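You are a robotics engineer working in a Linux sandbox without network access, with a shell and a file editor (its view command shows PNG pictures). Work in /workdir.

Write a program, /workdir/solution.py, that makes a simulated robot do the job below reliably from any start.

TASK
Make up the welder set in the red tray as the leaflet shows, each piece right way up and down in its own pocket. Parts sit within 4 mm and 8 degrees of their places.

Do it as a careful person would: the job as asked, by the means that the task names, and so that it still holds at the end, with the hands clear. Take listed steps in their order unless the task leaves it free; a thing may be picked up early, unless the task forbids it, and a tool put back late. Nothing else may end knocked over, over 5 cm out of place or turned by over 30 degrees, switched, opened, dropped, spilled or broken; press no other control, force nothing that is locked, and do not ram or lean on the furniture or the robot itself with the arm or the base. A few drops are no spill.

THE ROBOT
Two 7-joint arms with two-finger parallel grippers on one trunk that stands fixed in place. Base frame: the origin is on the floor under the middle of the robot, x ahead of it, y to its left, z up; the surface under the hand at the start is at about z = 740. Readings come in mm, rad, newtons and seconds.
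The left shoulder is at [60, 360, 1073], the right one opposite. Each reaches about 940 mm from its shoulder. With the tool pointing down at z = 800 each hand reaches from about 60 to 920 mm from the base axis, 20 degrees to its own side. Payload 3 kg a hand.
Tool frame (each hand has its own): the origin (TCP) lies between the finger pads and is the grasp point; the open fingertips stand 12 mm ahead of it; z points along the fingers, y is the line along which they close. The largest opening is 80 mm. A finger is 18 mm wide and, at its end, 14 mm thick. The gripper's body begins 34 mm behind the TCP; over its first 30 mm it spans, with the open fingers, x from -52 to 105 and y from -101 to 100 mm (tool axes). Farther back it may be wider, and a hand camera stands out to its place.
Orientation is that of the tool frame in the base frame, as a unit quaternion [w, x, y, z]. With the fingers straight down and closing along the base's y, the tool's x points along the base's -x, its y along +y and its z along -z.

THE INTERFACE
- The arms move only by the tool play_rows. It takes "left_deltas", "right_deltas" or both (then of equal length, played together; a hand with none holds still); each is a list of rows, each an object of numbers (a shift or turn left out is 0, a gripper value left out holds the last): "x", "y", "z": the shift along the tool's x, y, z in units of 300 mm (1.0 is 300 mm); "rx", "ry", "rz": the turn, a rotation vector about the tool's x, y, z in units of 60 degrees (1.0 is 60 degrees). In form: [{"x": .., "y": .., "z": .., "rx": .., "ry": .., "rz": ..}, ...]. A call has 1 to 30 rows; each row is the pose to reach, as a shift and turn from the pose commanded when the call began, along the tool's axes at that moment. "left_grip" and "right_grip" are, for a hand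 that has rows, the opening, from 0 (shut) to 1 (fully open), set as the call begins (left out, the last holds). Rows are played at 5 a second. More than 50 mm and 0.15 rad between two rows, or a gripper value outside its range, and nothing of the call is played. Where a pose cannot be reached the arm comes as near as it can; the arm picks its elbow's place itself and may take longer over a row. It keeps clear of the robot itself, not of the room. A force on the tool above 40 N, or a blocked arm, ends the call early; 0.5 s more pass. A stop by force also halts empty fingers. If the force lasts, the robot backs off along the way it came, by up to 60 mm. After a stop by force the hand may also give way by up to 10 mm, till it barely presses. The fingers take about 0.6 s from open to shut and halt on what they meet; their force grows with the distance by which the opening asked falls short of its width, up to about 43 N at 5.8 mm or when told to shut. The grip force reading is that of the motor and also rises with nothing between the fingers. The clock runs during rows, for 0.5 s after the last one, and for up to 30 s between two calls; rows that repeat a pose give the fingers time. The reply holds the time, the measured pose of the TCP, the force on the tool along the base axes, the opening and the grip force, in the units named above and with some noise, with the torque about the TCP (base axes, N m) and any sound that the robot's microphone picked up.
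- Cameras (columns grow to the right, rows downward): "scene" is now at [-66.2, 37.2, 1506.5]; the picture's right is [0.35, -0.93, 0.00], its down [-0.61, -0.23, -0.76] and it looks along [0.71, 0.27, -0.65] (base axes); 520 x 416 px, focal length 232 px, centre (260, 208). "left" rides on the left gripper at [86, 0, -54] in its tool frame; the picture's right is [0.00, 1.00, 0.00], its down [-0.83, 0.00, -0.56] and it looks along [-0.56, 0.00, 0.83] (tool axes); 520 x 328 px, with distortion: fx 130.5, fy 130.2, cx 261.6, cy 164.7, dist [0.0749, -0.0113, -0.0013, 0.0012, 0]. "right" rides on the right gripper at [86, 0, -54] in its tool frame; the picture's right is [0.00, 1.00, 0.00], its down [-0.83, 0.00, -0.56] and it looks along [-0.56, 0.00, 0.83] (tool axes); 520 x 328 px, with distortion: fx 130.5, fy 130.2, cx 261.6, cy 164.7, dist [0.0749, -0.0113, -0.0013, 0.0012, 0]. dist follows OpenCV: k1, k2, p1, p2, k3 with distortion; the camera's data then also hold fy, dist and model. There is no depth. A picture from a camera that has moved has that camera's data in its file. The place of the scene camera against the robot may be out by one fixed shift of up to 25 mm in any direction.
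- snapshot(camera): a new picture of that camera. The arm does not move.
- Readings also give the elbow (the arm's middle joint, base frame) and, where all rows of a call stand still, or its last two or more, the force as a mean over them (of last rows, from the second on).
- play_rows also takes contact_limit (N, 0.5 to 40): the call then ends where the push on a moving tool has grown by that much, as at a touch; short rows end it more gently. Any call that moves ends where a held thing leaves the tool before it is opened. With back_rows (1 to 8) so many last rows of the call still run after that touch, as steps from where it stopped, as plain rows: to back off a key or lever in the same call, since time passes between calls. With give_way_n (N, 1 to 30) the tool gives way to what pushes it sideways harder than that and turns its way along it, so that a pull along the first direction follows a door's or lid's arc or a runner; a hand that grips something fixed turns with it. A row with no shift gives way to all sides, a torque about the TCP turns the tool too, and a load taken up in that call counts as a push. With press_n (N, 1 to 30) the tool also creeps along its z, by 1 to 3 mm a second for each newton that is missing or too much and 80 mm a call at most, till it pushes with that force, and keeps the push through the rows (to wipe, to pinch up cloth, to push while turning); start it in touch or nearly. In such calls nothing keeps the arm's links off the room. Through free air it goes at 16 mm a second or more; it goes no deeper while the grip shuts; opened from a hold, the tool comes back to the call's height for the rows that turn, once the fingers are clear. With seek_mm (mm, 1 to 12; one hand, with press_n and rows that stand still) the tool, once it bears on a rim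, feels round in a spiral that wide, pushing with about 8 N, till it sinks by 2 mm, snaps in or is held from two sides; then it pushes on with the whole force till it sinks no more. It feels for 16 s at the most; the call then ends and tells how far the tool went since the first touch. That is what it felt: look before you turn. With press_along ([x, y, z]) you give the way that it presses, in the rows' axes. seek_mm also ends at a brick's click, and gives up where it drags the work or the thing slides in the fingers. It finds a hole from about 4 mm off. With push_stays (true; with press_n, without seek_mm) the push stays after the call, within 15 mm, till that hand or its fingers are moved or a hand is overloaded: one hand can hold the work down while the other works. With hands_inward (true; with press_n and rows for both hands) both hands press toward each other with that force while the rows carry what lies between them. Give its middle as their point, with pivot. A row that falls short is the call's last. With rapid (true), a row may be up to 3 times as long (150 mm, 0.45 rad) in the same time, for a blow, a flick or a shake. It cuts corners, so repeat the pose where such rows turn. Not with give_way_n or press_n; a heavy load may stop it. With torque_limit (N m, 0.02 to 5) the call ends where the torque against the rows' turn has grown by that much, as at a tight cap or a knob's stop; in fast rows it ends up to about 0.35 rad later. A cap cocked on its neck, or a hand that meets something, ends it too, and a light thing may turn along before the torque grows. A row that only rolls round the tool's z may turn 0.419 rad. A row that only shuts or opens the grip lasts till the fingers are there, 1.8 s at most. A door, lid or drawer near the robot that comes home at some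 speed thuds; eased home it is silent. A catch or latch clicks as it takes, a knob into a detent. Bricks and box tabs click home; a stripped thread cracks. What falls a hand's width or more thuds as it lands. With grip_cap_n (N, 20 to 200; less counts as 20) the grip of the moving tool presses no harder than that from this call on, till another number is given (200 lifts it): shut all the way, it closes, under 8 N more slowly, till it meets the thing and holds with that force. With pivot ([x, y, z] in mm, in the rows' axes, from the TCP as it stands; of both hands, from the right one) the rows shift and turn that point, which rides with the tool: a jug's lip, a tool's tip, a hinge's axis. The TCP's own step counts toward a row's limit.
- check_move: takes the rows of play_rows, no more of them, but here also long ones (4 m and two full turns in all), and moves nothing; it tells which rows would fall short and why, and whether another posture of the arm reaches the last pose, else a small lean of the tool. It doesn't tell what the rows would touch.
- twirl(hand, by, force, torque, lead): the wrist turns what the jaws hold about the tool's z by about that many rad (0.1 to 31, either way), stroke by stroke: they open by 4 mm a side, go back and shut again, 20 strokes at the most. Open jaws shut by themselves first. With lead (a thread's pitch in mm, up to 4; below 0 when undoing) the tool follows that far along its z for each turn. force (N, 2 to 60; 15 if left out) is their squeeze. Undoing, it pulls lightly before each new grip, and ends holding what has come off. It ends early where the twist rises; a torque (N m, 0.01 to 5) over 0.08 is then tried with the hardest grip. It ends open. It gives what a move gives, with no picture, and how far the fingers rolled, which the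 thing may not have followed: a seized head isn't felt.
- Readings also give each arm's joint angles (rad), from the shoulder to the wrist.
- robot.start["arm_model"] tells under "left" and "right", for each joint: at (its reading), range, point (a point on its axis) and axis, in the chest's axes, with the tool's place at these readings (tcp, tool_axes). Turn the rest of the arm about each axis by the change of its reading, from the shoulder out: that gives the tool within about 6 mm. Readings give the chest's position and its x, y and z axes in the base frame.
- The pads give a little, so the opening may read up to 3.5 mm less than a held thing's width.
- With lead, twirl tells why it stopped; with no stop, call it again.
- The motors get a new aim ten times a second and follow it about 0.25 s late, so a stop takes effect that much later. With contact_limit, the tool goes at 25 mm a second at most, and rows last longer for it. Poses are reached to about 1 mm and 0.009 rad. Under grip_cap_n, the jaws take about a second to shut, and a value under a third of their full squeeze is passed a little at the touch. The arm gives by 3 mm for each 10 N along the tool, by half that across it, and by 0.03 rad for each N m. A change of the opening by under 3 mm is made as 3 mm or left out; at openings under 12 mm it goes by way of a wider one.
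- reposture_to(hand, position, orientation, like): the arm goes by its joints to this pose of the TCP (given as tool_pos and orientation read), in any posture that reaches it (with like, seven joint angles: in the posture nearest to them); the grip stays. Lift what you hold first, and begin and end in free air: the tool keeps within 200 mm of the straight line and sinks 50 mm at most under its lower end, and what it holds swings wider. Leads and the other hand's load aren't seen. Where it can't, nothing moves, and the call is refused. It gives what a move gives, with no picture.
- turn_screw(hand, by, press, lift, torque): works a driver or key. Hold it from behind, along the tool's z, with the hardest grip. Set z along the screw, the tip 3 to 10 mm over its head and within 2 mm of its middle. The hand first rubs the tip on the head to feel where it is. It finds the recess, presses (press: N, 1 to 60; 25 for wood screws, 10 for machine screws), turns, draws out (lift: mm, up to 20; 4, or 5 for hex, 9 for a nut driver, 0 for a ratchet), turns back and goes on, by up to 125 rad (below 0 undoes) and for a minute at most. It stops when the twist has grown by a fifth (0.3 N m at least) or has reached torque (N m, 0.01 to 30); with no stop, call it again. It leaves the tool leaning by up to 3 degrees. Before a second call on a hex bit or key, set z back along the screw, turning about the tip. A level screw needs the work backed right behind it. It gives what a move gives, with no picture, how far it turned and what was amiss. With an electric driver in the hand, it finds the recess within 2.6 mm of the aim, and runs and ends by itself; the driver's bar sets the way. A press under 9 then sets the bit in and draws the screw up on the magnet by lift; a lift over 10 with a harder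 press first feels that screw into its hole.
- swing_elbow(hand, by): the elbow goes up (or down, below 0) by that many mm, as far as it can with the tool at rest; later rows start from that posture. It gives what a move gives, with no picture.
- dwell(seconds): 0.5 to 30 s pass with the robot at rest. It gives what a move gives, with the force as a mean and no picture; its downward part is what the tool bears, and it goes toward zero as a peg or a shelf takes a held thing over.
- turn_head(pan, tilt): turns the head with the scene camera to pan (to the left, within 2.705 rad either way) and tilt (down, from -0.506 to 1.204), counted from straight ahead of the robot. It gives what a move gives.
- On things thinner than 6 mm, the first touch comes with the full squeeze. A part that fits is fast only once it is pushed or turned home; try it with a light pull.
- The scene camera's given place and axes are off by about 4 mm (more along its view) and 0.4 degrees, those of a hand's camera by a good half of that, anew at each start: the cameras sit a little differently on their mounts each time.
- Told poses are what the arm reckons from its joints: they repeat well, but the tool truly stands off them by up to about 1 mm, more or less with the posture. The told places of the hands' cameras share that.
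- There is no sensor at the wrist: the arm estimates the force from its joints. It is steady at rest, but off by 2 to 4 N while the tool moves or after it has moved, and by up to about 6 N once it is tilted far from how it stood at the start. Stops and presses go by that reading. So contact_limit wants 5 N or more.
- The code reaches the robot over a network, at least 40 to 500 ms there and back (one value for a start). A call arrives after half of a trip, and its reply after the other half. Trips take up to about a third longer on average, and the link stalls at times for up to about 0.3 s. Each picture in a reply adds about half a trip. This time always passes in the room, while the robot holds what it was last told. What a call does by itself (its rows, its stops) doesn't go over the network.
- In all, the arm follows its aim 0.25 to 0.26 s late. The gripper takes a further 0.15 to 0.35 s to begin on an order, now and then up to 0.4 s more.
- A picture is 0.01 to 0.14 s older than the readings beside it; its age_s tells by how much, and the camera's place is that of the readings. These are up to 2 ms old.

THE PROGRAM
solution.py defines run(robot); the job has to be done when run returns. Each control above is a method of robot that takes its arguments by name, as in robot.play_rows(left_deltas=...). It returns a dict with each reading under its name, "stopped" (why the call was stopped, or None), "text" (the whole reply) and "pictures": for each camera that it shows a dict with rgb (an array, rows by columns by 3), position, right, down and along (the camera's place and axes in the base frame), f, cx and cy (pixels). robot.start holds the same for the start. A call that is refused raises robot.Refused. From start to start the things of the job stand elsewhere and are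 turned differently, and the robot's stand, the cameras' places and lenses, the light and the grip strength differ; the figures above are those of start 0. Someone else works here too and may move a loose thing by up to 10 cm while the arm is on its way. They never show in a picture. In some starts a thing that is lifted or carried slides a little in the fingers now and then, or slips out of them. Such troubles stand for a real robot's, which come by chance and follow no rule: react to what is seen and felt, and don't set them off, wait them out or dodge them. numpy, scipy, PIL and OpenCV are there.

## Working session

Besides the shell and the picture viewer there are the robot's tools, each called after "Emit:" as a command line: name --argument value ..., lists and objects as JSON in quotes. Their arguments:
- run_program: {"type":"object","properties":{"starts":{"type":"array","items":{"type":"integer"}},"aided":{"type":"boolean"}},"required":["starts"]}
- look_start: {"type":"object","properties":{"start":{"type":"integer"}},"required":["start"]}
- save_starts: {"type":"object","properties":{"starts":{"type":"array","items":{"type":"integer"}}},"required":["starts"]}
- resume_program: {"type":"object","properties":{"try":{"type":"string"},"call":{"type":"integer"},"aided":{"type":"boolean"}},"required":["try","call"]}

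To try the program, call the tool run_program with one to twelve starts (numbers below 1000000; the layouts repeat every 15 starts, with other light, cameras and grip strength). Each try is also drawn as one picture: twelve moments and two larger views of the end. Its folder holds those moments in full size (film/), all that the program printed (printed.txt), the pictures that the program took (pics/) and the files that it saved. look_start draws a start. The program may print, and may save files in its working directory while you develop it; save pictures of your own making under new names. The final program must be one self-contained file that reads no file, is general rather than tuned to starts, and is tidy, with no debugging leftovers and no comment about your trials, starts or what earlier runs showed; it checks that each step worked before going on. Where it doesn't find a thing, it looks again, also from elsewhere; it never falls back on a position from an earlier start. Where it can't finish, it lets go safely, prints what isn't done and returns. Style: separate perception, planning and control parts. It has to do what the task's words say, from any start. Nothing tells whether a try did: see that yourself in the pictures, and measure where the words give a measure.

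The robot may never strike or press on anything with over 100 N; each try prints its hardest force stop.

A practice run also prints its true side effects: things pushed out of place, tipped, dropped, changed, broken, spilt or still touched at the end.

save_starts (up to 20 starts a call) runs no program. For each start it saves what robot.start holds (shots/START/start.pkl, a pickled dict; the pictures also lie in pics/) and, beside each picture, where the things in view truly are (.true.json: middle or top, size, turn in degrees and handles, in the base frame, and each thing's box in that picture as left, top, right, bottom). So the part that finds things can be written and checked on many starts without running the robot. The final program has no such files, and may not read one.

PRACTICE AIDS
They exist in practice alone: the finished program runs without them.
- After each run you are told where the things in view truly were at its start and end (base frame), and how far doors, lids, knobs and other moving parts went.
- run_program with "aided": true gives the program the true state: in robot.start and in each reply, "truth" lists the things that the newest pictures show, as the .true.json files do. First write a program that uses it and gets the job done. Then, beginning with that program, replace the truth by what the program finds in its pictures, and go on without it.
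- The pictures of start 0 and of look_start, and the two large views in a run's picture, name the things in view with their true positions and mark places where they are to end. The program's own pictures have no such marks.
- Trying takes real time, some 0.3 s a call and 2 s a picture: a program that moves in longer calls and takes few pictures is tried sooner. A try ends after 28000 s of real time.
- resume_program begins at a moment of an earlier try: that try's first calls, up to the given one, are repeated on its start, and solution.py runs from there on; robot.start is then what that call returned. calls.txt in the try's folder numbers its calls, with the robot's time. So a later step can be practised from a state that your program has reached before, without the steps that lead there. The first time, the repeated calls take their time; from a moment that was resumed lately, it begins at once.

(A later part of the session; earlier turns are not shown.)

```bash
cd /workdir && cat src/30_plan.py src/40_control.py
```

```text
# ======================================================================================
# Planning, 1: what the arm reaches and what the hand clears
# ======================================================================================

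SHOULDER = np.array([60.0, 360.0, 1073.0])
HUB = np.array([500.0, 360.0])          # the middle of easy reach
FINGERS_DOWN = np.diag([-1.0, 1.0, -1.0])
EASY_HEADING = -50 * DEG                # middle of the wrist's range, from straight outward
FULL_OPENING = 80.0
FINGERTIP = 12.0
RELEASE_GAP = 4.5


def easy_heading(positions):
    outward = positions[..., :2] - SHOULDER[:2]
    return np.arctan2(outward[..., 1], outward[..., 0]) + EASY_HEADING


def stances_of(poses):
    """Tool poses as x, y, z, heading, roll and lean; a lean above 0 raises the camera."""
    turns = Rotation.from_matrix(poses[..., :3, :3] @ FINGERS_DOWN)
    quaternions = turns.as_quat()
    easy = easy_heading(poses[..., :3, 3])
    headings = easy + wrap(2 * np.arctan2(quaternions[..., 2], quaternions[..., 3]) - easy)
    tilts = (Rotation.from_rotvec(-headings[..., None] * UP) * turns).as_rotvec()
    return np.concatenate([poses[..., :3, 3], headings[..., None], tilts[..., :2]], axis=-1)


def poses_of(stances):
    stances = np.asarray(stances, float)
    tilts = Rotation.from_rotvec(stances[..., [4, 5, 5]] * (1, 1, 0))
    turns = Rotation.from_rotvec(stances[..., 3:4] * UP) * tilts
    return posed(turns.as_matrix() @ FINGERS_DOWN, stances[..., :3])


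OUT_OF_BOUNDS = 1000.0


def ramp(values, easy, limit):
    """A cost that rises from 0 to 4 between two values, and is out of bounds beyond."""
    share = (values - easy) / (limit - easy)
    return np.where(share > 1, OUT_OF_BOUNDS * share, 4 * np.maximum(share, 0) ** 2)


def strain(poses):
    """The cost of tool poses to the arm: its stretch, its fold and the twist of its wrist."""
    stances, axes = stances_of(poses), poses[:, :3, 2]
    flange = poses[:, :3, 3] - 207 * axes - SHOULDER
    outward = flange - axes * np.sum(flange * axes, axis=1, keepdims=True)
    wrist = flange - 88 * outward / np.linalg.norm(outward, axis=1, keepdims=True)
    span = np.linalg.norm(wrist, axis=1)
    return (ramp(span, 680, 712) + ramp(span, 270, 228)
            + ramp(abs(stances[:, 3] - easy_heading(stances)), 100 * DEG, 146 * DEG)
            + ramp(wrist[:, 2] + SHOULDER[2] - TABLE_Z, 130, 85))


def awkwardness(poses):
    """The cost of holding the hand at a slant, more so with the camera underneath."""
    rolls, leans = stances_of(poses)[:, 4:].T
    return np.hypot(rolls, leans) / (7 * DEG) + np.maximum(-leans, 0) / (12 * DEG)


def shell(xs, ys, zs, spacing):
    """Points on the faces of a box."""
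    axes = [np.linspace(*ends, int(np.ceil(abs(ends[1] - ends[0]) / spacing)) + 1)
            for ends in (xs, ys, zs)]
    points = box(*axes)
    return points[np.any((points == points.min(axis=0)) | (points == points.max(axis=0)), axis=1)]


@lru_cache(maxsize=64)
def hand_points(opening):
    """Points all over the fingers, and a little outside the rest of the hand."""
    finger = np.vstack([shell((-9.5, 9.5), (0, thickness), (z, z), 9.6) for z, thickness in
                        ((FINGERTIP, 14), (4, 14), (-4, 14), (-12, 20), (-21, 26))])
    finger += (0, opening / 2, 0)
    wrist = [circle(54, z, corners=18) for z in (-130, -165, -200, -235)]
    return np.vstack([finger, finger * (1, -1, 1), *wrist,
                      shell((-25, 25), (-105, 105), (-31, -31), 13),
                      shell((-36, 36), (-112, 106), (-70, -112), 21),
                      shell((-57, -30), (-21, 21), (-40, -85), 16),
                      shell((40, 112), (-17, 17), (-45, -90), 18),
                      shell((-76, -40), (40, 76), (-110, -170), 20)]).astype(np.float32)


@lru_cache(maxsize=None)
def load_points(piece):
    """Points of a piece that may touch something when it is carried or set down."""
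    half = int(piece.radius / CELL) + 2
    cells = np.argwhere(footprint(piece.shape.bodies, -half * CELL, (2 * half + 1,) * 2))
    sole = (cells[np.all(cells % 3 == 0, axis=1)] - half) * CELL
    return np.vstack([np.pad(sole, ((0, 0), (0, 1))), piece.corners[::3] if len(piece.corners) > 90
                      else piece.corners])


class Obstacles(Relief):
    """The heights that the hand has to stay above, with a narrow, a fair and a wide berth."""

    BERTHS = (2.5, 5.5, 9.5)
    COSTS = np.array([6.0, 2.0, 0.0])[:, None]
    HEADROOM = 2.5

    def __init__(self, world, but=None):
        super().__init__(world, but)
        clutter = np.kron(world.clutter, np.ones((2, 2))) + world.table
        heights = np.float32(np.maximum(self.heights, clutter))
        self.fields = np.array([cv2.dilate(heights, self.disc(berth)) for berth in self.BERTHS])

    def lifts(self, poses, points):
        """For each berth, how far each pose has to rise for the points that ride on it to clear."""
        lifts = []
        for batch in np.array_split(np.float32(poses), len(poses) // 500 + 1):
            placed = np.float32(points) @ batch[:, :3, :3].swapaxes(1, 2) + batch[:, None, :3, 3]
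            i, j = np.moveaxis(self.cells(placed), -1, 0)
            lifts.append(np.max(self.fields[:, i, j] - placed[..., 2], axis=-1))
        return np.hstack(lifts) + self.HEADROOM


DETOURS = [np.r_[x, y, 0, 0, 0, 0] for x, y in (
    (0, 0), (-60, 0), (-130, 0), (-220, 0), (-50, 50), (-50, -50), (-110, 110), (-110, -110))]


def plan_route(obstacles, start, goal, points, clearance, least):
    """Stances from one tool pose to another: straight up, across, and straight down.

    The points that ride on the tool cross at the height `least` or above.
    """
    first, last = stances_of(np.array([start, goal]))
    least -= min((points @ pose[2, :3]).min() for pose in (start, goal))
    routes = []
    for out, back in product(DETOURS, repeat=2):
        corners = np.array([first, first + out, last + back, last])
        path = np.vstack([np.linspace(a, b, int(max(abs(b - a) / (9, 9, 40, 0.06, 0.06, 0.06))) + 2)
                          for a, b in zip(corners, corners[1:])])
        levels = np.max(path[:, 2] + obstacles.lifts(poses_of(path), points), axis=1) + clearance
        detour = np.linalg.norm(out) + np.linalg.norm(back)
        for level, berth_cost in zip(levels.clip(least), obstacles.COSTS[:, 0]):
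            floor = np.r_[-np.inf, -np.inf, level, -np.inf, -np.inf, -np.inf]
            effort = strain(poses_of(np.maximum(path[::3], floor))).max()
            cost = 2 * berth_cost + level / 10 + detour / 50 + effort / 20
            routes.append((cost, [*np.maximum(corners, floor), last]))
    return min(routes, key=lambda route: route[0])[1]


def plan_outlook(obstacles, spot, twist, height, points):
    """A tool pose for a picture of a spot, with the wrist turned so far from its middle."""
    stances = np.array([(*place, TABLE_Z + height + extra, easy_heading(place) + twist, 0, 0)
                        for place in np.linspace(spot[:2], HUB, 20) for extra in (0, 25, 50)])
    poses = poses_of(stances)
    blocked = obstacles.lifts(poses, points)[-1] > -20
    offsets = np.linalg.norm(stances[:, :3] - stances[0, :3], axis=1)
    return poses[np.argmin(blocked * OUT_OF_BOUNDS + strain(poses) + offsets / 15)]


# ======================================================================================
# Planning, 2: how to take a piece, and how to put it down
# ======================================================================================

@dataclass
class Hold:
    """Two faces of a piece for the pads, which close along the x of a frame between them."""
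    frame: np.ndarray       # in the piece's frame
    width: float
    is_round: bool          # if so, the pads may close along any line across the frame's z
    spare: float = 0.0      # how far the faces reach above the frame
    ledge: float = -np.inf  # the height, from the frame, that the fingertips have to stay above


@dataclass
class Grasp:
    tool: np.ndarray
    opening: float          # of the fingers on their way down
    width: float            # of what they shut on
    held: np.ndarray        # the piece's pose in the tool's frame once they have shut
    cost: float


@dataclass
class Placing:
    goal: np.ndarray        # the piece's pose once it is down
    drop: float             # how far above that the fingers have to stop
    cost: float


def shortlist(ranking, count):
    """The first so many of a ranking, and as many spread over the rest."""
    return [*ranking[:count], *ranking[count::len(ranking) // count + 1]]


def holds(piece, pose):
    """The ways to hold a piece as it lies: by its sides, by its upturned foot, or top to sole."""
    x, y, z = piece.grip
    if pose[2, 2] > 0.9:
        return [Hold(shift(x, y, z), piece.width, piece.is_round, piece.top - z, piece.ledge - z)]
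    if pose[2, 2] < -0.7:
        width = 2 * piece.radius if piece.is_round else piece.width
        return [Hold(shift(x, y, 5), width, piece.is_round, 5)]
    upper_side = shift(x + np.sign(pose[2, 0]) * (piece.width / 2 - 6), y, piece.top / 2)
    return [Hold(shift(x, y, z), piece.width, piece.is_round),
            Hold(upper_side @ turn(y=90 * DEG), piece.top, False, 6)]


def grasp_choices(piece, hold, rough):
    """Rows of swerve, spin, pitch, roll and offset.

    A rough grasp is not square to the piece: it gains reach, but only serves to move it.
    """
    swerves = np.arange(-6, 7) * 7.5 if rough and not piece.is_round else (0,)
    spins = range(0, 360, 15) if hold.is_round else (90, 270)
    pitches = np.arange(-180, 180, 2.5 if rough and not hold.is_round else 5)
    rolls = np.arange(-4, 5) * 7.5 if rough else (0,)
    offsets = np.unique(piece.leeway * (np.arange(-3, 4) * 0.45 if rough else np.arange(-2, 3) / 2))
    choices = np.stack(np.meshgrid(swerves, spins, pitches, rolls, offsets), -1).reshape(-1, 5)
    return choices * (DEG, DEG, DEG, DEG, 1)


def grasp_poses(piece, pose, hold, choices):
    """For each choice the tool's pose, and the piece's once the fingers have squared it."""
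    frame = pose @ hold.frame
    swerves = Rotation.from_rotvec(choices[:, :1] * UP).as_matrix()
    axes = swerves @ frame[:3, :3] @ Rotation.from_euler("ZYX", choices[:, 1:4]).as_matrix()
    axes = axes @ FINGERS_DOWN
    pivots = apply(frame, choices[:, 4:] * (0, 1, 0))
    squared = posed(swerves, pivots - np.einsum("nij,nj->ni", swerves, pivots)) @ pose
    if hold.is_round:
        spins = Rotation.from_rotvec(choices[:, 1:2] * UP).as_matrix()
        squared = squared @ posed(spins, 0 * pivots)
    return posed(axes, pivots + (piece.bite - FINGERTIP) * axes[:, :, 2]), squared


def grasps_by(hold, world, piece, obstacles, others, rough):
    """The ways to take a piece by one hold; `others` are the obstacles without it."""
    choices = grasp_choices(piece, hold, rough)
    tools, squared = grasp_poses(piece, world.loose[piece], hold, choices)
    upward = tools[:, 2, :3]
    costs = (strain(tools) + awkwardness(tools) + OUT_OF_BOUNDS * (upward[:, 2] > -np.cos(56 * DEG))
             + abs(choices) @ (1 / (8 * DEG), 0, 0, 1 / (3 * DEG), 1 / 10))
    for failed in world.failed_grasps:
        costs += 4 * ((np.linalg.norm(tools[:, :3, 3] - failed[:3, 3], axis=1) < 15)
                      & (np.einsum("nij,ij->n", tools[:, :3, :3], failed[:3, :3]) > 2.8))
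    ranking = np.int_(shortlist(np.argsort(costs)[:np.sum(costs < OUT_OF_BOUNDS)], 3000))
    bites = hold.spare - piece.bite * upward[:, 2] + abs(upward[:, :2]) @ (5.5, -hold.width / 2)
    tips = piece.bite * upward[:, 2] - 9.5 * abs(upward[:, 0])
    least_lifts = np.maximum(hold.ledge - tips, -6 if rough else 0)
    for swerve, (gap, gap_cost) in product(np.unique(choices[:, 0]), ((11, 0), (6.5, 1))):
        opening = round(hold.width / np.cos(swerve) + 19 * np.tan(abs(swerve)) + 2 * gap)
        chosen = ranking[choices[ranking, 0] == swerve]
        if opening > FULL_OPENING + 1 or not len(chosen):
            continue
        opening = min(opening, FULL_OPENING)
        lifts = obstacles.lifts(tools[chosen], hand_points(opening)).clip(least_lifts[chosen])
        totals = (costs[chosen] + gap_cost + obstacles.COSTS + lifts.clip(0) / 4
                  + ramp(bites[chosen] - lifts, min(hold.spare + piece.bite, 14), 3))
        if swerve:
            totals += OUT_OF_BOUNDS * (others.lifts(squared[chosen], load_points(piece)) > 4)
        for column, (index, berth) in enumerate(zip(chosen, totals.argmin(axis=0))):
            if totals[berth, column] < OUT_OF_BOUNDS:
                tool = shift(z=lifts[berth, column]) @ tools[index]
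                yield Grasp(tool, opening, hold.width, inverse(tool) @ squared[index],
                            totals[berth, column])


def plan_grasps(world, piece, obstacles, others, rough):
    """Ways to take a piece, cheapest first."""
    grasps = [grasp for hold in holds(piece, world.loose[piece])
              for grasp in grasps_by(hold, world, piece, obstacles, others, rough)]
    return shortlist(sorted(grasps, key=lambda grasp: grasp.cost), 400)


@dataclass
class Goals:
    """Poses in which a piece may be put down, and what each costs."""
    poses: np.ndarray
    costs: np.ndarray
    most_drop: float


def pocket_goals(world, piece):
    yaws = np.arange(0, 2 * np.pi - 1e-6, piece.shape.period or 15 * DEG)
    poses = np.array([seat(piece, world.tray) @ turn(z=yaw) for yaw in yaws])
    return Goals(poses, np.zeros(len(poses)), piece.depth - 2.5)


def table_goals(world, piece, others, pose):
    """Sets of free places on the table near a pose: upright ones first, then other ways up.

    A piece that is let go short of its tipping point rights itself.
    """
    room = CELL * cv2.distanceTransform(np.uint8(others.fields[0, ::2, ::2] < world.table + 2),
                                        cv2.DIST_L2, 5)
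    spots = GRID[::10, ::10].reshape(-1, 2)
    reach = np.linalg.norm(spots - SHOULDER[:2], axis=1)
    spots = spots[(abs(reach - 540) < 160) & (spots[:, 0] > world.front_edge + 80 + piece.radius)]
    costs = (np.linalg.norm(spots - pose[:2, 3], axis=1) / 80
             + np.maximum(min(piece.radius, 60) + 55 - room[cells_of(spots)], 0) / 8)
    yaws = np.array([turn(z=yaw) for yaw in np.arange(0, 360, 15) * DEG])
    places = posed(np.eye(3), np.c_[spots, np.full(len(spots), world.table)])[:, None] @ yaws
    places, costs = places.reshape(-1, 4, 4), np.repeat(costs, len(yaws))
    order = np.argsort(costs, kind="stable")[:2400]
    tumbled = pose[2, 2] < 0.7
    balance = np.arctan2(piece.width / 2, piece.middle[2])
    for roll in (0, 90 * DEG, -90 * DEG) if tumbled else (0,):
        lifts = others.lifts(places[order] @ resting(piece, roll), load_points(piece))
        free = order[lifts[-1] < 4][:96]
        tipping = 90 * DEG - balance if roll else balance
        shares = np.linspace(-0.8, 0.8, 7) if tumbled else (0,)
        ways = [resting(piece, roll + share * tipping) for share in shares]
        yield Goals(np.concatenate([places[free] @ way for way in ways]),
                    np.concatenate([costs[free] + 16 * share ** 2 for share in shares]), 5.0)


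def plan_placing(grasp, goals, others):
    """The cheapest way to put a grasped piece down at one of the goals, or None."""
    tools = goals.poses @ inverse(grasp.held)
    possible = np.flatnonzero(tools[:, 2, 2] < -np.cos(62 * DEG))
    if not len(possible):
        return None
    tools = tools[possible]
    drops = others.lifts(tools, hand_points(round(grasp.width + 2 * RELEASE_GAP)))
    costs = (goals.costs[possible] + strain(tools) + awkwardness(tools) / 2 + others.COSTS
             + abs(stances_of(tools)[:, 3] - stances_of(grasp.tool)[3]) / (150 * DEG)
             + ramp(drops, -1, goals.most_drop))
    berth, index = np.unravel_index(costs.argmin(), costs.shape)
    if costs[berth, index] >= OUT_OF_BOUNDS:
        return None
    return Placing(goals.poses[possible[index]], drops[berth, index], costs[berth, index])


def plan_entry(piece, held, placing):
    """Poses of a piece, counted from its seat, that lead into its pocket.

    Unless it is round, it dips one end in, slides that up to the wall and is then levelled.
    """
    down = shift(z=max(placing.drop, 0))
    if piece.is_round:
        return [shift(z=piece.depth + 3), down]
    stations = ((-2.5, piece.depth + 7.5), (-2.5, piece.depth - 0.5), (2, piece.depth - 0.5))
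    ways = [[shift(0, end * y, z) @ turn(x=-end * 5.5 * DEG) for y, z in stations]
            + [shift(y=2 * end) @ down] for end in (1, -1)]
    tools = np.array([placing.goal @ way[1] @ inverse(held) for way in ways])
    return ways[np.argmin(strain(tools) + awkwardness(tools) / 2 - tools[:, 2, 3] / 2)]


def cheapest_grasp(grasps, goals, others):
    """The best grasp from which one of the goals can be reached, with the cost of both."""
    best = (np.inf, None)
    for grasp in grasps:
        if grasp.cost >= best[0]:
            break
        placing = plan_placing(grasp, goals, others)
        if placing and grasp.cost + placing.cost < best[0]:
            best = (grasp.cost + placing.cost, grasp)
    return best


def plan_taking(world, piece, obstacles):
    """A grasp, and whether it is for the pocket; if not, it brings the piece to a handier place."""
    pose, others = world.loose[piece], Obstacles(world, piece)
    cost, direct = np.inf, None
    if stands_flat(pose):
        grasps = plan_grasps(world, piece, obstacles, others, rough=False)
        cost, direct = cheapest_grasp(grasps, pocket_goals(world, piece), others)
    if cost > 13:
        grasps = plan_grasps(world, piece, obstacles, others, rough=True)
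        for goals in table_goals(world, piece, others, pose):
            detour, grasp = cheapest_grasp(grasps, goals, others)
            if detour + 5 < cost:
                return grasp, False
    return direct, True


# ======================================================================================
# Control: moving the arm and the gripper
# ======================================================================================

class Setback(Exception):
    """A step did not work, but may when it is tried afresh."""


class Shortfall(Setback):
    """The arm did not get all the way to a pose."""


def measured_pose(reply, hand):
    w, x, y, z = reply[f"{hand}_orientation"]
    return posed(Rotation.from_quat([x, y, z, w]).as_matrix(), np.array(reply[f"{hand}_tool_pos"]))


def rows_between(start, poses):
    units = np.array([300, 300, 300, 60 * DEG, 60 * DEG, 60 * DEG])
    return [dict(zip(("x", "y", "z", "rx", "ry", "rz"),
                     (twist_of(inverse(start) @ pose) / units).tolist())) for pose in poses]


class Arm:
    """The left arm, with its gripper and camera."""

    READING_NOISE = np.diag([0.4, 0.4, 0.4, 0.005, 0.005, 0.005]) ** 2
    ROW_STEP = np.array([44.0, 0.13])       # mm and rad between rows at full pace

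    def __init__(self, robot):
        self.robot, self.reply = robot, robot.start
        self.camera = Camera(inverse(self.pose) @ told_pose(robot.start["pictures"]["left"]))
        self.aim, self.doubt = self.pose, self.READING_NOISE
        self.hold = None                    # the opening at which the fingers hold something
        self.bumped = False                 # whether it has lately met something in free air

    @property
    def pose(self):
        return measured_pose(self.reply, "left")

    @property
    def opening(self):
        return self.reply["left_opening"]

    def call(self, control, **arguments):
        try:
            return getattr(self.robot, control)(**arguments)
        except self.robot.Refused as refusal:
            raise Setback(f"a call was refused ({refusal})") from refusal

    def look(self):
        picture = self.call("snapshot", camera="left")["pictures"]["left"]
        return View(picture, self.camera, self.opening)

    def play(self, poses, opening=None, **options):
        """Plays a row for each pose; tells why the call was stopped, if it was."""
        if opening is not None:
            options["left_grip"] = min(opening / FULL_OPENING, 1.0)
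        self.reply = self.call("play_rows", left_deltas=rows_between(self.aim, poses), **options)
        self.track(poses[-1])
        stopped = self.reply["stopped"]
        if self.hold is not None:
            if stopped:
                self.reply = self.call("dwell", seconds=0.5)
            if self.opening < 0.6 * self.hold:
                self.grip(self.hold + 2 * RELEASE_GAP)
                raise Setback("it slipped out of the fingers")
        return stopped

    def track(self, target):
        """Filters the readings into the commanded pose, from which the next rows count."""
        carry = np.eye(6)
        carry[:3, 3:] = np.cross(target[:3, 3] - self.aim[:3, 3], np.eye(3))
        doubt = carry @ self.doubt @ carry.T + self.READING_NOISE / 100
        frame = shift(*target[:3, 3])
        miss = twist_of(inverse(frame) @ self.pose @ inverse(target) @ frame)
        if miss @ np.linalg.solve(doubt + self.READING_NOISE, miss) > 30:
            doubt = doubt + 10 * np.outer(miss, miss)
        gain = doubt @ np.linalg.inv(doubt + self.READING_NOISE)
        self.aim = frame @ step(gain @ miss) @ inverse(frame) @ target
        self.doubt = doubt - gain @ doubt

    def glide(self, stance, opening=None):
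        """Moves smoothly through free air to a stance; a raised elbow helps a blocked arm."""
        if not self.reaches(stance, opening):
            self.raise_elbow(0)
            if not self.reaches(stance, opening):
                self.raise_elbow(0)
                raise Shortfall("the arm fell short")

    def reaches(self, stance, opening):
        start = stances_of(self.aim)
        change = stance - start
        lengths = np.array([np.linalg.norm(change[:3]), abs(change[3]) + np.hypot(*change[4:])])
        rows = 1.5 * max(lengths / self.ROW_STEP) * (1 if self.hold is None else 1.3)
        calls = int(rows / 28) + 1
        shares = np.linspace(0, 1, int(rows / calls) + 3)[1:, None]
        for call in range(calls):
            poses = poses_of(start + change * (call + shares ** 2 * (3 - 2 * shares)) / calls)
            if stopped := self.play(poses, opening):
                self.bumped = True
                raise Setback(f"the arm was {stopped}")
            if distance(self.pose, poses[-1]) > 6 or angle_between(self.pose, poses[-1]) > 0.08:
                return False
        return True

    def move(self, pose, opening=None):
        self.glide(stances_of(pose), opening)

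    def rise(self, by):
        self.move(shift(z=by) @ self.aim)

    def travel(self, route, opening=None):
        """Follows a route; the fingers move only once the hand is up at its first stance."""
        for index, stance in enumerate(route):
            change = stance - stances_of(self.aim)
            if np.linalg.norm(change[:3]) > 1 or np.linalg.norm(change[3:]) > 0.01:
                self.glide(stance, opening if index else None)
                self.raise_elbow()
        if opening is not None and abs(self.opening - opening) > 2:
            self.grip(opening)

    def raise_elbow(self, leeway=110):
        """The elbow wanders sideways as the wrist turns, which costs reach and room."""
        outward = (self.aim[:3, 3] - 207 * self.aim[:3, 2] - SHOULDER) * (1, 1, 0)
        side = np.cross(outward / np.linalg.norm(outward), UP)
        if abs((self.reply["left_elbow"] - SHOULDER) @ side) > leeway:
            self.reply = self.call("swing_elbow", hand="left", by=300)
            self.aim, self.doubt = self.pose, self.READING_NOISE

    def feel(self, pose, limit, row=5.0):
        """Goes slowly to a pose and stops at a touch; tells how far above it the tool is."""
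        start, end = stances_of(np.array([self.aim, pose]))
        rows = min(int(distance(self.aim, pose) / row) + 1, 30)
        self.play(poses_of(np.linspace(start, end, rows + 1)[1:]), contact_limit=limit)
        return self.pose[2, 3] - pose[2, 3]

    def ease_to(self, pose):
        """Feels its way to a pose, going on after one stop; tells whether it got down there."""
        return any(self.feel(pose, 6, 2.5) < 2.5 for _ in range(2))

    def seek(self):
        """Feels round for a hole with what the fingers hold, and presses it in."""
        self.play([self.aim] * 3, press_n=10, seek_mm=4, press_along=(-self.aim[2, :3]).tolist())

    def grip(self, opening):
        self.hold = None
        self.play([self.aim], opening)

    def park_right_arm(self):
        start = measured_pose(self.reply, "right")
        goal = posed(FINGERS_DOWN, np.array([350.0, -450.0, 1100.0]))
        twist = twist_of(inverse(start) @ goal)
        poses = [start @ step(twist * share) for share in np.linspace(0, 1, 26)[1:]]
        self.reply = self.call("play_rows", right_deltas=rows_between(start, poses))
```

```bash
cd /workdir && cat src/50_job.py src/27_check.py
```

```text
# ======================================================================================
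# The job
# ======================================================================================

ROUNDS = 3
ATTEMPTS = 16

# Stances of the tool, high above everything, that show the table from all sides.
SURVEY = np.array([(470, 782, 1030, 40, 0, 18), (515, 380, 1010, 0, 0, 10),
                   (470, 18, 1030, -40, 0, 18), (695, 84, 1070, -200, 0, 15),
                   (645, 400, 1060, -180, 0, 10), (660, 725, 1070, -150, 0, 15),
                   (440, 400, 1010, -170, 0, 0)]) * (1, 1, 1, DEG, DEG, DEG)
SEARCH_SPOTS = np.array(list(product((380, 590, 780), (0, 220, 440, 660, 860), (TABLE_Z,))))
NUDGES = ((0, 0), (0, 0), (1.3, 0.9), (-1.3, -0.9))


@dataclass
class Load:
    piece: Piece
    grasp: Grasp
    view: View              # shows it held like that
    nudges: list            # the tries at its pocket that are left; then it goes on the table

    def pose_at(self, tool):
        return tool @ self.grasp.held

    def tool_for(self, pose):
        return pose @ inverse(self.grasp.held)

    def bodies_at(self, tool):
        return self.piece.shape.bodies_at(self.pose_at(tool))


class Job:
    def __init__(self, robot):
        self.arm, self.world, self.load = Arm(robot), World(), None

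    # ---- getting about

    def riders(self, opening=FULL_OPENING):
        """Points all over the hand and what it holds."""
        if self.load:
            load = apply(self.load.grasp.held, load_points(self.load.piece))
            return np.vstack([hand_points(round(self.arm.opening)), load])
        return np.vstack([hand_points(round(self.arm.opening)), hand_points(opening)])

    def route_to(self, pose, obstacles, opening=FULL_OPENING):
        """A load is carried low, and the empty hand goes above anything that may be moved."""
        clearance, least = (13, 44) if self.load else (20, 72)
        return plan_route(obstacles, self.arm.aim, pose, self.riders(opening), clearance,
                          self.world.table + least + 50 * self.arm.bumped)

    def go(self, pose, obstacles, opening=FULL_OPENING):
        self.arm.travel(self.route_to(pose, obstacles, opening), None if self.load else opening)

    def carry(self, pose):
        """Carries the load to above a pose of the tool."""
        self.arm.travel(self.route_to(pose, Obstacles(self.world))[:-1])

    # ---- looking

    def look_around(self, spot, height=130, aside=0):
        """Three pictures of a spot from different sides; `aside` brings the camera over it."""
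        arm, obstacles = self.arm, Obstacles(self.world)
        middle = easy_heading(spot)
        side = 1 if stances_of(arm.aim)[3] > easy_heading(arm.aim[:3, 3]) else -1
        views = []
        for twist in np.array([115, 0, -115]) * DEG * side:
            place = apply(shift(*spot) @ turn(z=middle + twist), (-aside, 0, 0))
            with suppress(Shortfall):
                self.go(plan_outlook(obstacles, place, twist, height, self.riders()), obstacles)
            views.append(arm.look())
        return views

    def survey(self):
        """Finds the tray, the leaflet and the pieces, and learns how the camera sits."""
        arm, world = self.arm, self.world
        arm.park_right_arm()
        arm.rise(max(1040 - arm.aim[2, 3], 0))
        views = []
        for nearer in (0, 35):
            for stance in SURVEY:
                arm.travel([stance - (nearer, 0, nearer / 2, 0, 0, 0)], FULL_OPENING)
                views.append(arm.look())
            arm.camera.table_colour = table_colour(views)
            tray = find_tray(views, TABLE_Z, 0.2)
            if tray is not None:
                break
        else:
            raise Setback("the tray is nowhere to be seen")
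        world.tray = calibrate(arm.camera, views, tray)
        world.leaflet = find_leaflet(views, world.tray)
        map_clutter(world, views)
        views += self.look_around(world.tray[:3, 3], 110)
        world.tray = calibrate(arm.camera, views, world.tray)
        find_pieces(world, views)
        map_clutter(world, views)
        world.lost = {piece: world.tray[:3, 3] for piece in PIECES if piece not in world.loose}

    def look_for_strays(self, spot):
        """Looks for the lost pieces round a spot; tells whether that turned one up."""
        world, views = self.world, self.look_around(spot)
        notice_changes(world, views)
        for piece in world.lost if follow_tray(world, views) else ():
            if is_seated(world, views, piece):
                world.tick_off(piece)
                return True
        piece, fit = likeliest_stray(world, views, spot)
        if fit.score > 0.15 and not (fit.score > 0.6 and stands_flat(fit.pose)):
            spot = apply(fit.pose, piece.middle)
            views += self.look_around(spot, max(spot[2] - TABLE_Z + 70, 110), 40)
            piece, fit = likeliest_stray(world, views, spot)
        if fit.score < 0.4:
            return False
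        if stands_flat(fit.pose) and distance(fit.pose, seat(piece, world.tray)) < 3:
            world.tick_off(piece)
        else:
            world.enter(piece, fit.pose)
        return True

    def search(self, piece):
        """Looks for a lost piece where it was last, then ever further from there."""
        world, last = self.world, self.world.lost[piece]
        for spot in [last] + sorted(SEARCH_SPOTS, key=lambda spot: np.linalg.norm(spot - last)):
            for _ in PIECES:
                if piece not in world.lost:
                    return
                if not self.look_for_strays(spot):
                    break
        del world.lost[piece]
        print(f"The {piece.name} is nowhere to be seen.")

    def check_piece(self, piece):
        """Takes a close look at a piece from above; tells how it has moved."""
        world, view = self.world, self.arm.look()
        pose = world.loose[piece]
        if stands_flat(pose):
            best, fit = identify(world, view, piece)
            if fit.score < 0.4:
                world.lose(piece, pose[:3, 3])
            elif best is not piece:
                world.loose[piece], world.loose[best] = world.loose[best], fit.pose
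                raise Setback(f"the {best.name} was mistaken for it")
            else:
                world.loose[piece] = fit.pose
        elif colour_share([view], piece, pose, world.bodies(piece)) < 0.3:
            world.lose(piece, pose[:3, 3])
        notice_changes(world, [view])
        if world.lost:
            raise Setback("something has been moved")
        return world.loose[piece] @ inverse(pose)

    def check_load(self):
        """Takes a look at the load and the tray; tells whether the tray was to be seen."""
        load, view = self.load, self.arm.look()
        slide = slide_between(load.view, view, load.piece, load.grasp.held)
        if slide is not None:
            load.grasp.held, load.view = slide @ load.grasp.held, view
            raise Setback("it has slid in the fingers")
        notice_changes(self.world, [view])
        return follow_tray(self.world, [view], load.bodies_at(view.tool))

    # ---- taking

    def take(self, piece):
        arm, world = self.arm, self.world
        obstacles = Obstacles(world)
        grasp, for_pocket = plan_taking(world, piece, obstacles)
        if grasp is None:
            world.lose(piece, world.loose[piece][:3, 3])
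            raise Setback("there is no way to take it")
        top = apply(world.loose[piece], piece.corners)[:, 2].max()
        above = shift(z=top + 20 + FINGERTIP - grasp.tool[2, 3])
        world.failed_grasps.append(grasp.tool)
        self.go(above @ grasp.tool, obstacles, grasp.opening)
        tool = self.check_piece(piece) @ grasp.tool
        if distance(tool, grasp.tool) > 5 or angle_between(tool, grasp.tool) > 8 * DEG:
            raise Setback("it is not quite where it was")
        arm.move(above @ tool)
        if arm.feel(tool, 8) > 3:
            world.lose(piece, tool[:3, 3])
            raise Setback("the fingers met something on the way down")
        arm.grip(0)
        if abs(arm.opening - grasp.width) > 0.45 * grasp.width:
            arm.grip(grasp.opening)
            world.lose(piece, tool[:3, 3])
            raise Setback("the fingers did not shut on it")
        arm.hold, self.load = arm.opening, Load(piece, grasp, arm.look(), [])
        world.failed_grasps.pop()
        del world.loose[piece]
        if for_pocket and abs(arm.opening + 1 - grasp.width) < 3:
            held = held_pose(self.load.view, piece, tool @ grasp.held, world.bodies())
            if held is not None:
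                grasp.held, self.load.nudges = held, list(NUDGES)

    # ---- putting down

    def put_down(self):
        """Puts the load into its pocket if it is held well for that, else on the table."""
        world, load = self.world, self.load
        obstacles = Obstacles(world)
        if load.nudges:
            if placing := plan_placing(load.grasp, pocket_goals(world, load.piece), obstacles):
                return self.insert(placing)
        for goals in table_goals(world, load.piece, obstacles, load.pose_at(self.arm.aim)):
            if placing := plan_placing(load.grasp, goals, obstacles):
                return self.set_down(placing)
        self.put_down_here()

    def put_down_here(self):
        self.arm.feel(shift(z=self.world.table - self.arm.aim[2, 3]) @ self.arm.aim, 6)
        self.let_go()

    def let_go(self):
        """Opens and rises; from a piece that is still to right itself the fingers draw back."""
        arm, piece, pose = self.arm, self.load.piece, self.load.pose_at(self.arm.pose)
        self.load = None
        self.world.lose(piece, pose[:3, 3])
        arm.grip(arm.opening + 1 + 2 * RELEASE_GAP)
        if tilt_of(pose) > 20 * DEG:
            arm.move(arm.aim @ shift(z=-20))
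        arm.rise(max(apply(pose, piece.corners)[:, 2].max() + 20 + FINGERTIP - arm.aim[2, 3], 5))

    def set_down(self, placing):
        """Stands the load on the table."""
        arm, world, piece = self.arm, self.world, self.load.piece
        tool = self.load.tool_for(placing.goal)
        self.carry(tool)
        self.check_load()
        if arm.feel(shift(z=-8) @ tool, 7, 4.0) > 8 + 13:
            world.block(self.load.bodies_at(tool), 45)
            raise Setback("something is in the way on the table")
        self.let_go()
        pose = levelled(piece, placing.goal, world.table)
        if stands_flat(pose):
            fit = refit(arm.look(), piece, pose, world.bodies())
            if fit.score > 0.6:
                world.enter(piece, fit.pose)

    def push_in(self, poses):
        """Takes the tool through poses that lead into a pocket; tells whether the load got in."""
        arm = self.arm
        arm.move(poses[0])
        if all(arm.ease_to(shift(*(arm.aim - last)[:2, 3]) @ pose)
               for last, pose in zip(poses, poses[1:])):
            return True
        if not self.load.piece.is_round:
            return False
        self.check_load()
        arm.seek()
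        return arm.pose[2, 3] < poses[-1][2, 3] + 2.5

    def insert(self, placing):
        """Puts the load into its pocket; it counts as lost until it is seen to be seated."""
        arm, world, load, piece = self.arm, self.world, self.load, self.load.piece
        goal, above = inverse(world.tray) @ placing.goal, shift(z=piece.depth + 8)
        entry = plan_entry(piece, load.grasp.held, placing)

        def tool(offset):
            return load.tool_for(world.tray @ goal @ offset)

        aimed = tool(above)
        self.carry(aimed)
        if not (seen := self.check_load()):
            follow_tray(world, self.look_around(world.tray[:3, 3]))
        if distance(tool(above), aimed) > 8 or angle_between(tool(above), aimed) > 3 * DEG:
            raise Setback("the tray has been moved")
        if not seen:
            self.carry(aimed)
        if arm.feel(tool(above), 8) > 3:
            load.nudges.clear()
        while load.nudges:
            nudge = shift(*load.nudges.pop(0))
            self.check_load()
            if self.push_in([tool(offset) @ nudge for offset in entry]):
                return self.release()
            arm.rise(tool(above)[2, 3] - arm.aim[2, 3])
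        raise Setback("it does not go into its pocket")

    def release(self):
        """Lets the load go in its pocket, and looks whether it is right down.

        The marker would roll if it fell, so it goes on down till it or the fingertips touch.
        """
        world, piece = self.world, self.load.piece
        pose = seat(piece, world.tray)
        if piece.leeway:
            self.check_load()
        if piece.kind == "marker":
            self.arm.ease_to(shift(z=-4) @ self.arm.aim)
        self.let_go()
        views = self.look_around(pose[:3, 3], 110) if piece.leeway else [self.arm.look()]
        follow_tray(world, views, piece.shape.bodies_at(pose))
        if is_seated(world, views, piece):
            world.tick_off(piece)

    # ---- the whole

    def advance(self, piece):
        """Finds what is lost, takes the piece unless it is held, and puts it down."""
        world = self.world
        while world.lost and not self.load:
            self.search(piece if piece in world.lost else next(iter(world.lost)))
        if piece in world.loose:
            self.take(piece)
        if self.load:
            self.put_down()

    def put_in(self, piece):
        """Works on a piece till it is seated, or gives up on it with the hand empty."""
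        world, self.arm.bumped = self.world, False
        if piece not in world.loose and piece not in world.lost:
            world.lose(piece, world.tray[:3, 3])
        for attempt in range(2 * ATTEMPTS):
            wanted = piece in world.loose or piece in world.lost
            if not self.load and (attempt >= ATTEMPTS or not wanted):
                world.lost.pop(piece, None)
                return
            if attempt >= ATTEMPTS:
                self.load.nudges.clear()
            try:
                self.advance(piece)
            except Setback as setback:
                print(f"{piece.name}: {setback}.")
                if self.load and self.arm.hold is None:
                    world.lose(piece, self.load.pose_at(self.arm.pose)[:3, 3])
                    self.load = None
        raise Setback(f"the {piece.name} cannot be put down")

    def inspect(self):
        """Looks the tray over, and takes what is not seated off the list of what is done."""
        world = self.world
        views = self.look_around(world.tray[:3, 3])
        follow_tray(world, views)
        for piece in [piece for piece in world.seated if not is_seated(world, views, piece)]:
            world.lose(piece, seat(piece, world.tray)[:3, 3])

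    def do(self):
        self.survey()
        for _ in range(ROUNDS):
            for piece in PIECES:
                if piece not in self.world.seated:
                    self.put_in(piece)
            self.inspect()
            if len(self.world.seated) == len(PIECES):
                return

    def withdraw(self):
        """Sets down whatever is still held, and takes the hand up, clear of everything."""
        if self.load:
            self.put_down_here()
        self.arm.rise(max(TABLE_Z + 230 - self.arm.aim[2, 3], 0))


def run(robot):
    job = Job(robot)
    for stage in (job.do, job.withdraw):
        try:
            stage()
        except Setback as setback:
            print(f"Stopped: {setback}.")
    missing = [piece.name for piece in PIECES if piece not in job.world.seated]
    print(f"Not done: {', '.join(missing)}." if missing else "The welder set is made up.")
# ======================================================================================
# Perception, 4: close looks that check a step
# ======================================================================================

def refit(view, piece, pose, covers, reach=8.0):
    """Fits a piece that rests as before, but may have been pushed along."""
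    spread = LYING_FLAT * (1, 1, 1, 1, 1, not piece.is_round)
    return fit_shape(piece.shape, [view], pose, spread, reach, covers=covers)


def held_pose(view, piece, pose, covers):
    """A gripped piece's pose in the tool's frame, or None if the view does not show it there.

    Seen from so near and at a slant, it looks half a millimetre further off than it is.
    """
    fit = refit(view, piece, pose, covers, 4.0)
    return shift(x=0.5) @ inverse(view.tool) @ fit.pose if fit.score > 0.25 else None


def identify(world, view, piece):
    """The loose piece that fits best where this one is thought to stand, and its fit."""
    pose, covers = world.loose[piece], world.bodies(piece)
    fits = {other: refit(view, other, pose, covers) for other in world.loose
            if other.kind == piece.kind}
    return max(fits.items(), key=lambda item: item[1].score + 0.15 * (item[0] is piece))


def has_gone(view, piece, pose):
    """Whether the view shows bare table where a piece should be."""
    cores = [0.6 * body[::2] + 0.4 * body.mean(axis=0) for body in piece.shape.outlines[0].bodies]
    points = apply(pose, np.vstack(cores))
    points = points[view.sees(points) & (view.ranges(points) < 330)]
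    return len(points) > 5 and view.read(view.bare, points).mean() > 0.45


def notice_changes(world, views):
    for piece, pose in list(world.loose.items()):
        if any(has_gone(view, piece, pose) for view in views):
            world.lose(piece, pose[:3, 3])


def follow_tray(world, views, covers=()):
    """Finds where the tray has slid or been moved to; tells whether the views showed it."""
    fit = fit_shape(TRAY, views, world.tray, reach=4.0, covers=world.bodies() + list(covers))
    if fit.count < 100:
        return False
    pose = fit.pose if fit.score > 0.33 else find_tray(views, world.table, 0.33)
    if pose is not None:
        world.tray = pose
    return pose is not None


def is_seated(world, views, piece):
    """Whether the views show a piece in its pocket, and better right down than on the rim."""
    pose, covers, rim = seat(piece, world.tray), world.bodies(piece), world.table + TRAY_TOP
    if colour_share(views, piece, pose, covers, rim) < 0.3:
        return False
    spread = np.array([1, 1, 0.7, 0.012, 0.1 if piece.kind == "marker" else 0.012, 0.01])
    down, *perched = [fit_shape(piece.shape, views, way, spread, 3.0, way, covers, rim + 1)
                      for way in [pose] + [pose @ perch for perch in perches(piece)]]
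    return down.score > max(0.43, 0.05 + max(fit.score for fit in perched))


def surface_points(view, piece, held):
    """The points of a held piece that the view shows, in the tool's frame."""
    bodies = [apply(held, body) for body in piece.shape.outlines[0].bodies]
    mask = view.cover([apply(view.tool, body) for body in bodies])
    eye = inverse(view.tool) @ view.pose
    rays = view.rays[ndimage.binary_erosion(mask & view.clear)] @ eye[:3, :3].T
    rays = rays[::len(rays) // 1200 + 1]
    depths = np.min([pierce(body, eye[None, :3, 3], rays) for body in bodies], axis=0)
    return eye[:3, 3] + (rays * depths[:, None])[np.isfinite(depths)]


def texture(view, piece, point_sets):
    """The fine pattern of light and dark at each set of points, as a unit vector."""
    mix = CONTRAST[piece.colour][0]
    image = np.float32(view.rgb / view.camera.table_colour @ mix)
    relief = np.tanh((image - cv2.GaussianBlur(image, (0, 0), 2.0)) / 0.05)
    pixels = np.float32([view.project(points) for points in point_sets])
    values = cv2.remap(relief, pixels, None, cv2.INTER_LINEAR)
    values -= values.mean(axis=1, keepdims=True)
    return values / (np.linalg.norm(values, axis=1, keepdims=True) + 1e-9)


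def slide_between(before, after, piece, held):
    """How a held piece has sunk and swung between the pads, in the tool's frame; None if not."""
    points = surface_points(before, piece, held)
    pattern = texture(before, piece, [apply(before.tool, points)])[0]
    sags, swings = np.array(list(product(np.arange(0, 15, 0.5), np.arange(-24, 25, 2) * DEG))).T
    slides = [shift(*-sag * after.tool[2, :3]) @ turn(y=swing) for sag, swing in zip(sags, swings)]
    matches = texture(after, piece, [apply(after.tool @ way, points) for way in slides]) @ pattern
    best = np.argmax(matches - 0.1 * (sags > 1) - 0.13 * (swings != 0) - 0.2 * abs(swings))
    return slides[best] if sags[best] > 1 or swings[best] else None
```

```bash
cd /workdir && ls runs | tail -20; cat dev/tr.sh dev/story.sh dev/hook.py dev/only.py; for s in 62 66 68 72; do echo == $s; cat runs/021_start$s/printed.txt | head; grep EASED runs/021_start$s/trace.txt | cut -c1-220; done
```

```text
017_start47
017_start52
017_start54
018_start32
018_start34
018_start37
018_start38
018_start47
019_start21
019_start29
019_start38
019_start47
020_start62
020_start66
020_start68
020_start72
021_start62
021_start66
021_start68
021_start72
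#!/bin/bash
# dev/tr.sh RUN FROM TO : condensed trace between two clock times
awk -v a=$2 -v b=$3 '$1+0>=a && $1+0<=b' /workdir/runs/$1/trace.txt | sed -e 's/ elb \[[^]]*\]//' -e 's/play_rows/pr/' -e 's/put_in\///' -e 's/array//g' -e 's/  */ /g' -e "s/'left_grip'/g/" -e "s/'contact_limit'/cl/" -e 's/(left hand): the force on the tool changed by as much as was asked/TOUCH/' | cut -c1-${4:-230}
#!/bin/bash
# dev/story.sh RUN FROM TO: only the decisions and the truth of the current piece
awk -v a=$2 -v b=$3 '$1+0>=a && $1+0<=b' /workdir/runs/$1/trace.txt | grep -E "NOT SEATED|STRAY|INJECT|PRINT|PLAN|SEARCH|FOUND|SETDOWN|SLIDE|=====|INSERT|look .*(take|set_down|insert )|TRUE" | sed -e 's/put_in\///' -e 's/array//g' -e 's/  */ /g' -e "s/, 'in tool.*//" -e 's/ millimetre//g' -e 's/\.0\b//g' | cut -c1-${4:-200}


# ---- development logging (not part of the final build)
import pickle, sys, time, traceback
np.set_printoptions(precision=1, suppress=True, linewidth=200)
LOG, TRUTH, LINES = [], {}, []
WORD = {20: 'twenty', 25: 'twenty-five', 32: 'thirty-two', 40: 'forty'}
JOB = []
def truename(p):
    if p.kind == 'die':
        n, _, k, _ = p.name.split(); return f'{WORD[int(n)]} millimetre {k} die'
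    return {'tape': 'round tape measure', 'marker': 'wax marker', 'stand': 'welder stand', 'welder': 'tested pipe welder'}[p.kind]
def note(*a):
    t = JOB[0].arm.reply.get('clock', 0) if JOB else 0
    LINES.append(f'{t:7.1f} ' + ' '.join(str(x) for x in a))
_print = print
def print(*a):
    note('PRINT', *a); _print(f'{JOB[0].arm.reply["clock"]:.0f}', *a)
def stack():
    f = sys._getframe(2); n = []
    while f:
        if 'self' in f.f_locals and isinstance(f.f_locals['self'], Job) and f.f_code.co_name not in ('advance', 'put_down'): n.append(f.f_code.co_name)
        f = f.f_back
    return '/'.join(n[::-1][1:])
def packed(p):
    ok, b = cv2.imencode('.jpg', np.ascontiguousarray(np.asarray(p['rgb'])[..., ::-1]), [cv2.IMWRITE_JPEG_QUALITY, 97, cv2.IMWRITE_JPEG_SAMPLING_FACTOR, cv2.IMWRITE_JPEG_SAMPLING_FACTOR_444])
    return {**p, 'rgb': b.tobytes()}
class Spy:
    def __init__(s, r): s.r, s.start, s.Refused = r, r.start, r.Refused
    def __getattr__(s, name):
        def call(**k):
            r = getattr(s.r, name)(**k)
            if name == 'snapshot':
                a = JOB[0].arm; ld = JOB[0].load; w = JOB[0].world
                LOG.append(dict(tag=stack(), pic=packed(r['pictures']['left']), tool=a.pose, opening=a.opening, truth=r.get('truth'), clock=a.reply['clock'], piece=CUR[0],
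                                held=ld.grasp.held if ld else None, tray=w.tray, seated=[PIECES.index(p) for p in w.seated], loose={PIECES.index(p): q for p, q in w.loose.items()},
                                lost={PIECES.index(p): q for p, q in w.lost.items()}))
                for t in r.get('truth', []): TRUTH[t['name']] = t
                t = CUR[0] is not None and [t for t in r.get('truth', []) if t['name'] == truename(PIECES[CUR[0]])]
                note('  look', len(LOG) - 1, stack(), (t[0]['centre'], t[0]['yaw'], t[0]['tilt'], 'in tool', apply(inverse(a.pose), t[0]['centre'])) if t else '')
            elif 'left_tool_pos' in r:
                st = stances_of(measured_pose(r, 'left'))
                note('   ', name, len(k.get('left_deltas', [])), {a: b for a, b in k.items() if 'deltas' not in a}, st[:3], st[3:] / DEG, 'F', r['left_contact_force'], 'M', r['left_moment'], 'o', r['left_opening'], 'elb', np.array(r['left_elbow']).round(), r['stopped'] or '')
            return r
        return call
CUR = [None]
def _wrap(name, show):
    f = globals()[name]
    def g(*a, **k):
        r = f(*a, **k); show(r, *a, **k); return r
    globals()[name] = g
def _fit(r, shape, views, pose, *a, **k):
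    who = sys._getframe(2).f_code.co_name
    if who == '<listcomp>': who = sys._getframe(3).f_code.co_name
    if who in ('refit', 'follow_tray', 'is_seated'):
        d = twist_of(inverse(shift(*pose[:3, 3])) @ r.pose @ inverse(pose) @ shift(*pose[:3, 3]))
        note('      fit', who, [p.name for p in PIECES if p.shape is shape], f'{r.score:.2f}', r.count, d[:3], d[3:] / DEG)
_wrap('fit_shape', _fit)
_wrap('plan_taking', lambda r, w, p, *a: r[0] and note('PLAN', p.name, f'{r[0].cost:.1f}', r[1], stances_of(r[0].tool) / (1, 1, 1, DEG, DEG, DEG), 'open', r[0].opening))
_wrap('slide_between', lambda r, *a: r is not None and note('SLIDE', twist_of(r) / (1, 1, 1, DEG, DEG, DEG)))
def _method(name, show):
    f = getattr(Job, name)
    def g(s, *a, **k):
        show(s, *a, **k); return f(s, *a, **k)
    setattr(Job, name, g)
_method('insert', lambda s, p: note('INSERT drop', round(float(p.drop), 1), 'cost', round(float(p.cost), 1)))
_method('set_down', lambda s, p: note('SETDOWN', p.goal[:3, 3], 'tilt', round(tilt_of(p.goal) / DEG), 'drop', round(float(p.drop), 1)))
_method('search', lambda s, p: note('SEARCH', p.name, s.world.lost[p]))
_wrap('find_pieces', lambda r, w, v: note('FOUND', {p.name: w.loose[p][:3, 3] if p in w.loose else None for p in PIECES}))
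def _stray(r, w, v, p, spot):
    t = TRUTH.get(truename(p))
    note('STRAY', p.name, len(v), 'views', f'{r.score:.2f}/{r.count}', apply(r.pose, (p.corners.min(0) + p.corners.max(0)) / 2), 'tilt', round(tilt_of(r.pose) / DEG), 'TRUE', t and (t['centre'], t['tilt']))
_wrap('find_stray', _stray)
_wrap('is_seated', lambda r, w, v, p: note('SEATED' if r else 'NOT SEATED', p.name, len(v)))
_put_in, _init, _run = Job.put_in, Job.__init__, run
def put_in(s, piece):
    CUR[0] = PIECES.index(piece); note('=====', piece.name); return _put_in(s, piece)
def init(s, robot): _init(s, robot); JOB[:] = [s]
Job.put_in, Job.__init__ = put_in, init
def run(robot):
    try:
        _run(Spy(robot))
    except Exception:
        _print(traceback.format_exc()[-900:]); note(traceback.format_exc())
    finally:
        c, w = JOB[0].arm.camera, JOB[0].world
        pickle.dump(dict(log=LOG[:330], mount=c.mount, corr=c.correction, table=c.table_colour, truth=TRUTH, leaflet=w.leaflet, clutter=w.clutter, front=w.front_edge), open('log.pkl', 'wb'))
        open('trace.txt', 'w').write('\n'.join(LINES))


# ---- development only: the welder alone, with a picture after each step of its entry
def do(s):
    s.survey(); s.put_in(PIECES[-1])
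Job.do = do
_ease = Arm.ease_to
def ease_to(a, pose):
    r = _ease(a, pose); a.look()
    if JOB[0].load:
        T = TRUTH['moulded set tray']; W = TRUTH[truename(JOB[0].load.piece)]
        note('EASED', r, 'aim-miss', (a.pose[:3, 3] - pose[:3, 3]), 'piece in tray', apply(inverse(JOB[0].world.tray), W['centre']), 'tilt', W['tilt'], 'tray', T['centre'])
    return r
Arm.ease_to = ease_to
_whole = run
def run(robot):
    _whole(robot)
    raise SystemError('development build')
== 62
129 pipe welder: it has slid in the fingers.
161 pipe welder: it slipped out of the fingers.
233 Not done: 20 mm socket die, 25 mm socket die, 32 mm socket die, 40 mm socket die, 20 mm spigot die, 25 mm spigot die, 32 mm spigot die, 40 mm spigot die, tape measure, wax marker, welder stand.
Traceback (most recent call last):
  File "solution.py", line 2132, in run
    raise SystemError('development build')
== 66
83 pipe welder: something has been moved.
205 pipe welder: it does not go into its pocket.
268 Not done: 20 mm socket die, 25 mm socket die, 32 mm socket die, 40 mm socket die, 20 mm spigot die, 25 mm spigot die, 32 mm spigot die, 40 mm spigot die, tape measure, wax marker, welder stand.
Traceback (most recent call last):
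  File "solution.py", line 2132, in run
    raise SystemError('development build')
== 68
567 Not done: 20 mm socket die, 25 mm socket die, 32 mm socket die, 40 mm socket die, 20 mm spigot die, 25 mm spigot die, 32 mm spigot die, 40 mm spigot die, tape measure, wax marker, welder stand.
Traceback (most recent call last):
  File "solution.py", line 2132, in run
    raise SystemError('development build')
SystemError: development build
  536.4 EASED True aim-miss [ 0.1 -0.2  0.2] piece in tray [ 0.5 59.8 52.5] tilt 5 tray [654.0, 424.0, 752.0]
  537.6 EASED True aim-miss [-0.7  0.2 -0.2] piece in tray [ 0.7 62.8 52.5] tilt 5 tray [654.0, 424.0, 752.0]
  542.0 EASED False aim-miss [ 3.  -0.1 15.2] piece in tray [ 0.7 62.8 51.5] tilt 5 tray [654.0, 424.0, 752.0]
  545.9 EASED True aim-miss [ 0.7 -0.1 -0.5] piece in tray [ 1.4 59.3 51.5] tilt 8 tray [654.0, 424.0, 752.0]
  546.9 EASED True aim-miss [ 0.5 -0.6 -0.3] piece in tray [ 1.7 64.3 51.5] tilt 8 tray [654.0, 424.0, 752.0]
  552.0 EASED False aim-miss [1.8 0.1 7.6] piece in tray [ 0.6 62.3 43.5] tilt 4 tray [654.0, 424.0, 752.0]
  556.2 EASED True aim-miss [ 0.4 -0.   0.2] piece in tray [-0.6 58.  52.5] tilt 8 tray [654.0, 424.0, 752.0]
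  557.4 EASED True aim-miss [ 0.8 -0.4  0.1] piece in tray [-0.3 63.  51.5] tilt 8 tray [654.0, 424.0, 752.0]
  561.9 EASED True aim-miss [0.5 0.1 1.9] piece in tray [-0.5 60.  38.5] tilt 2 tray [654.0, 424.0, 752.0]
== 72
88 pipe welder: it slipped out of the fingers.
153 Not done: 20 mm socket die, 25 mm socket die, 32 mm socket die, 40 mm socket die, 20 mm spigot die, 25 mm spigot die, 32 mm spigot die, 40 mm spigot die, tape measure, wax marker, welder stand.
Traceback (most recent call last):
  File "solution.py", line 2132, in run
    raise SystemError('development build')
SystemError: development build
  142.4 EASED True aim-miss [-0.   0.4 -0.2] piece in tray [-0.2 59.4 52.1] tilt 8 tray [620.0, 366.0, 752.0]
  143.6 EASED True aim-miss [-0.4 -0.2  0.1] piece in tray [ 0.6 63.4 52.1] tilt 8 tray [620.0, 366.0, 752.0]
  148.2 EASED True aim-miss [ 0.4 -0.1  1.3] piece in tray [ 0.7 61.4 38.1] tilt 1 tray [620.0, 366.0, 752.0]
```

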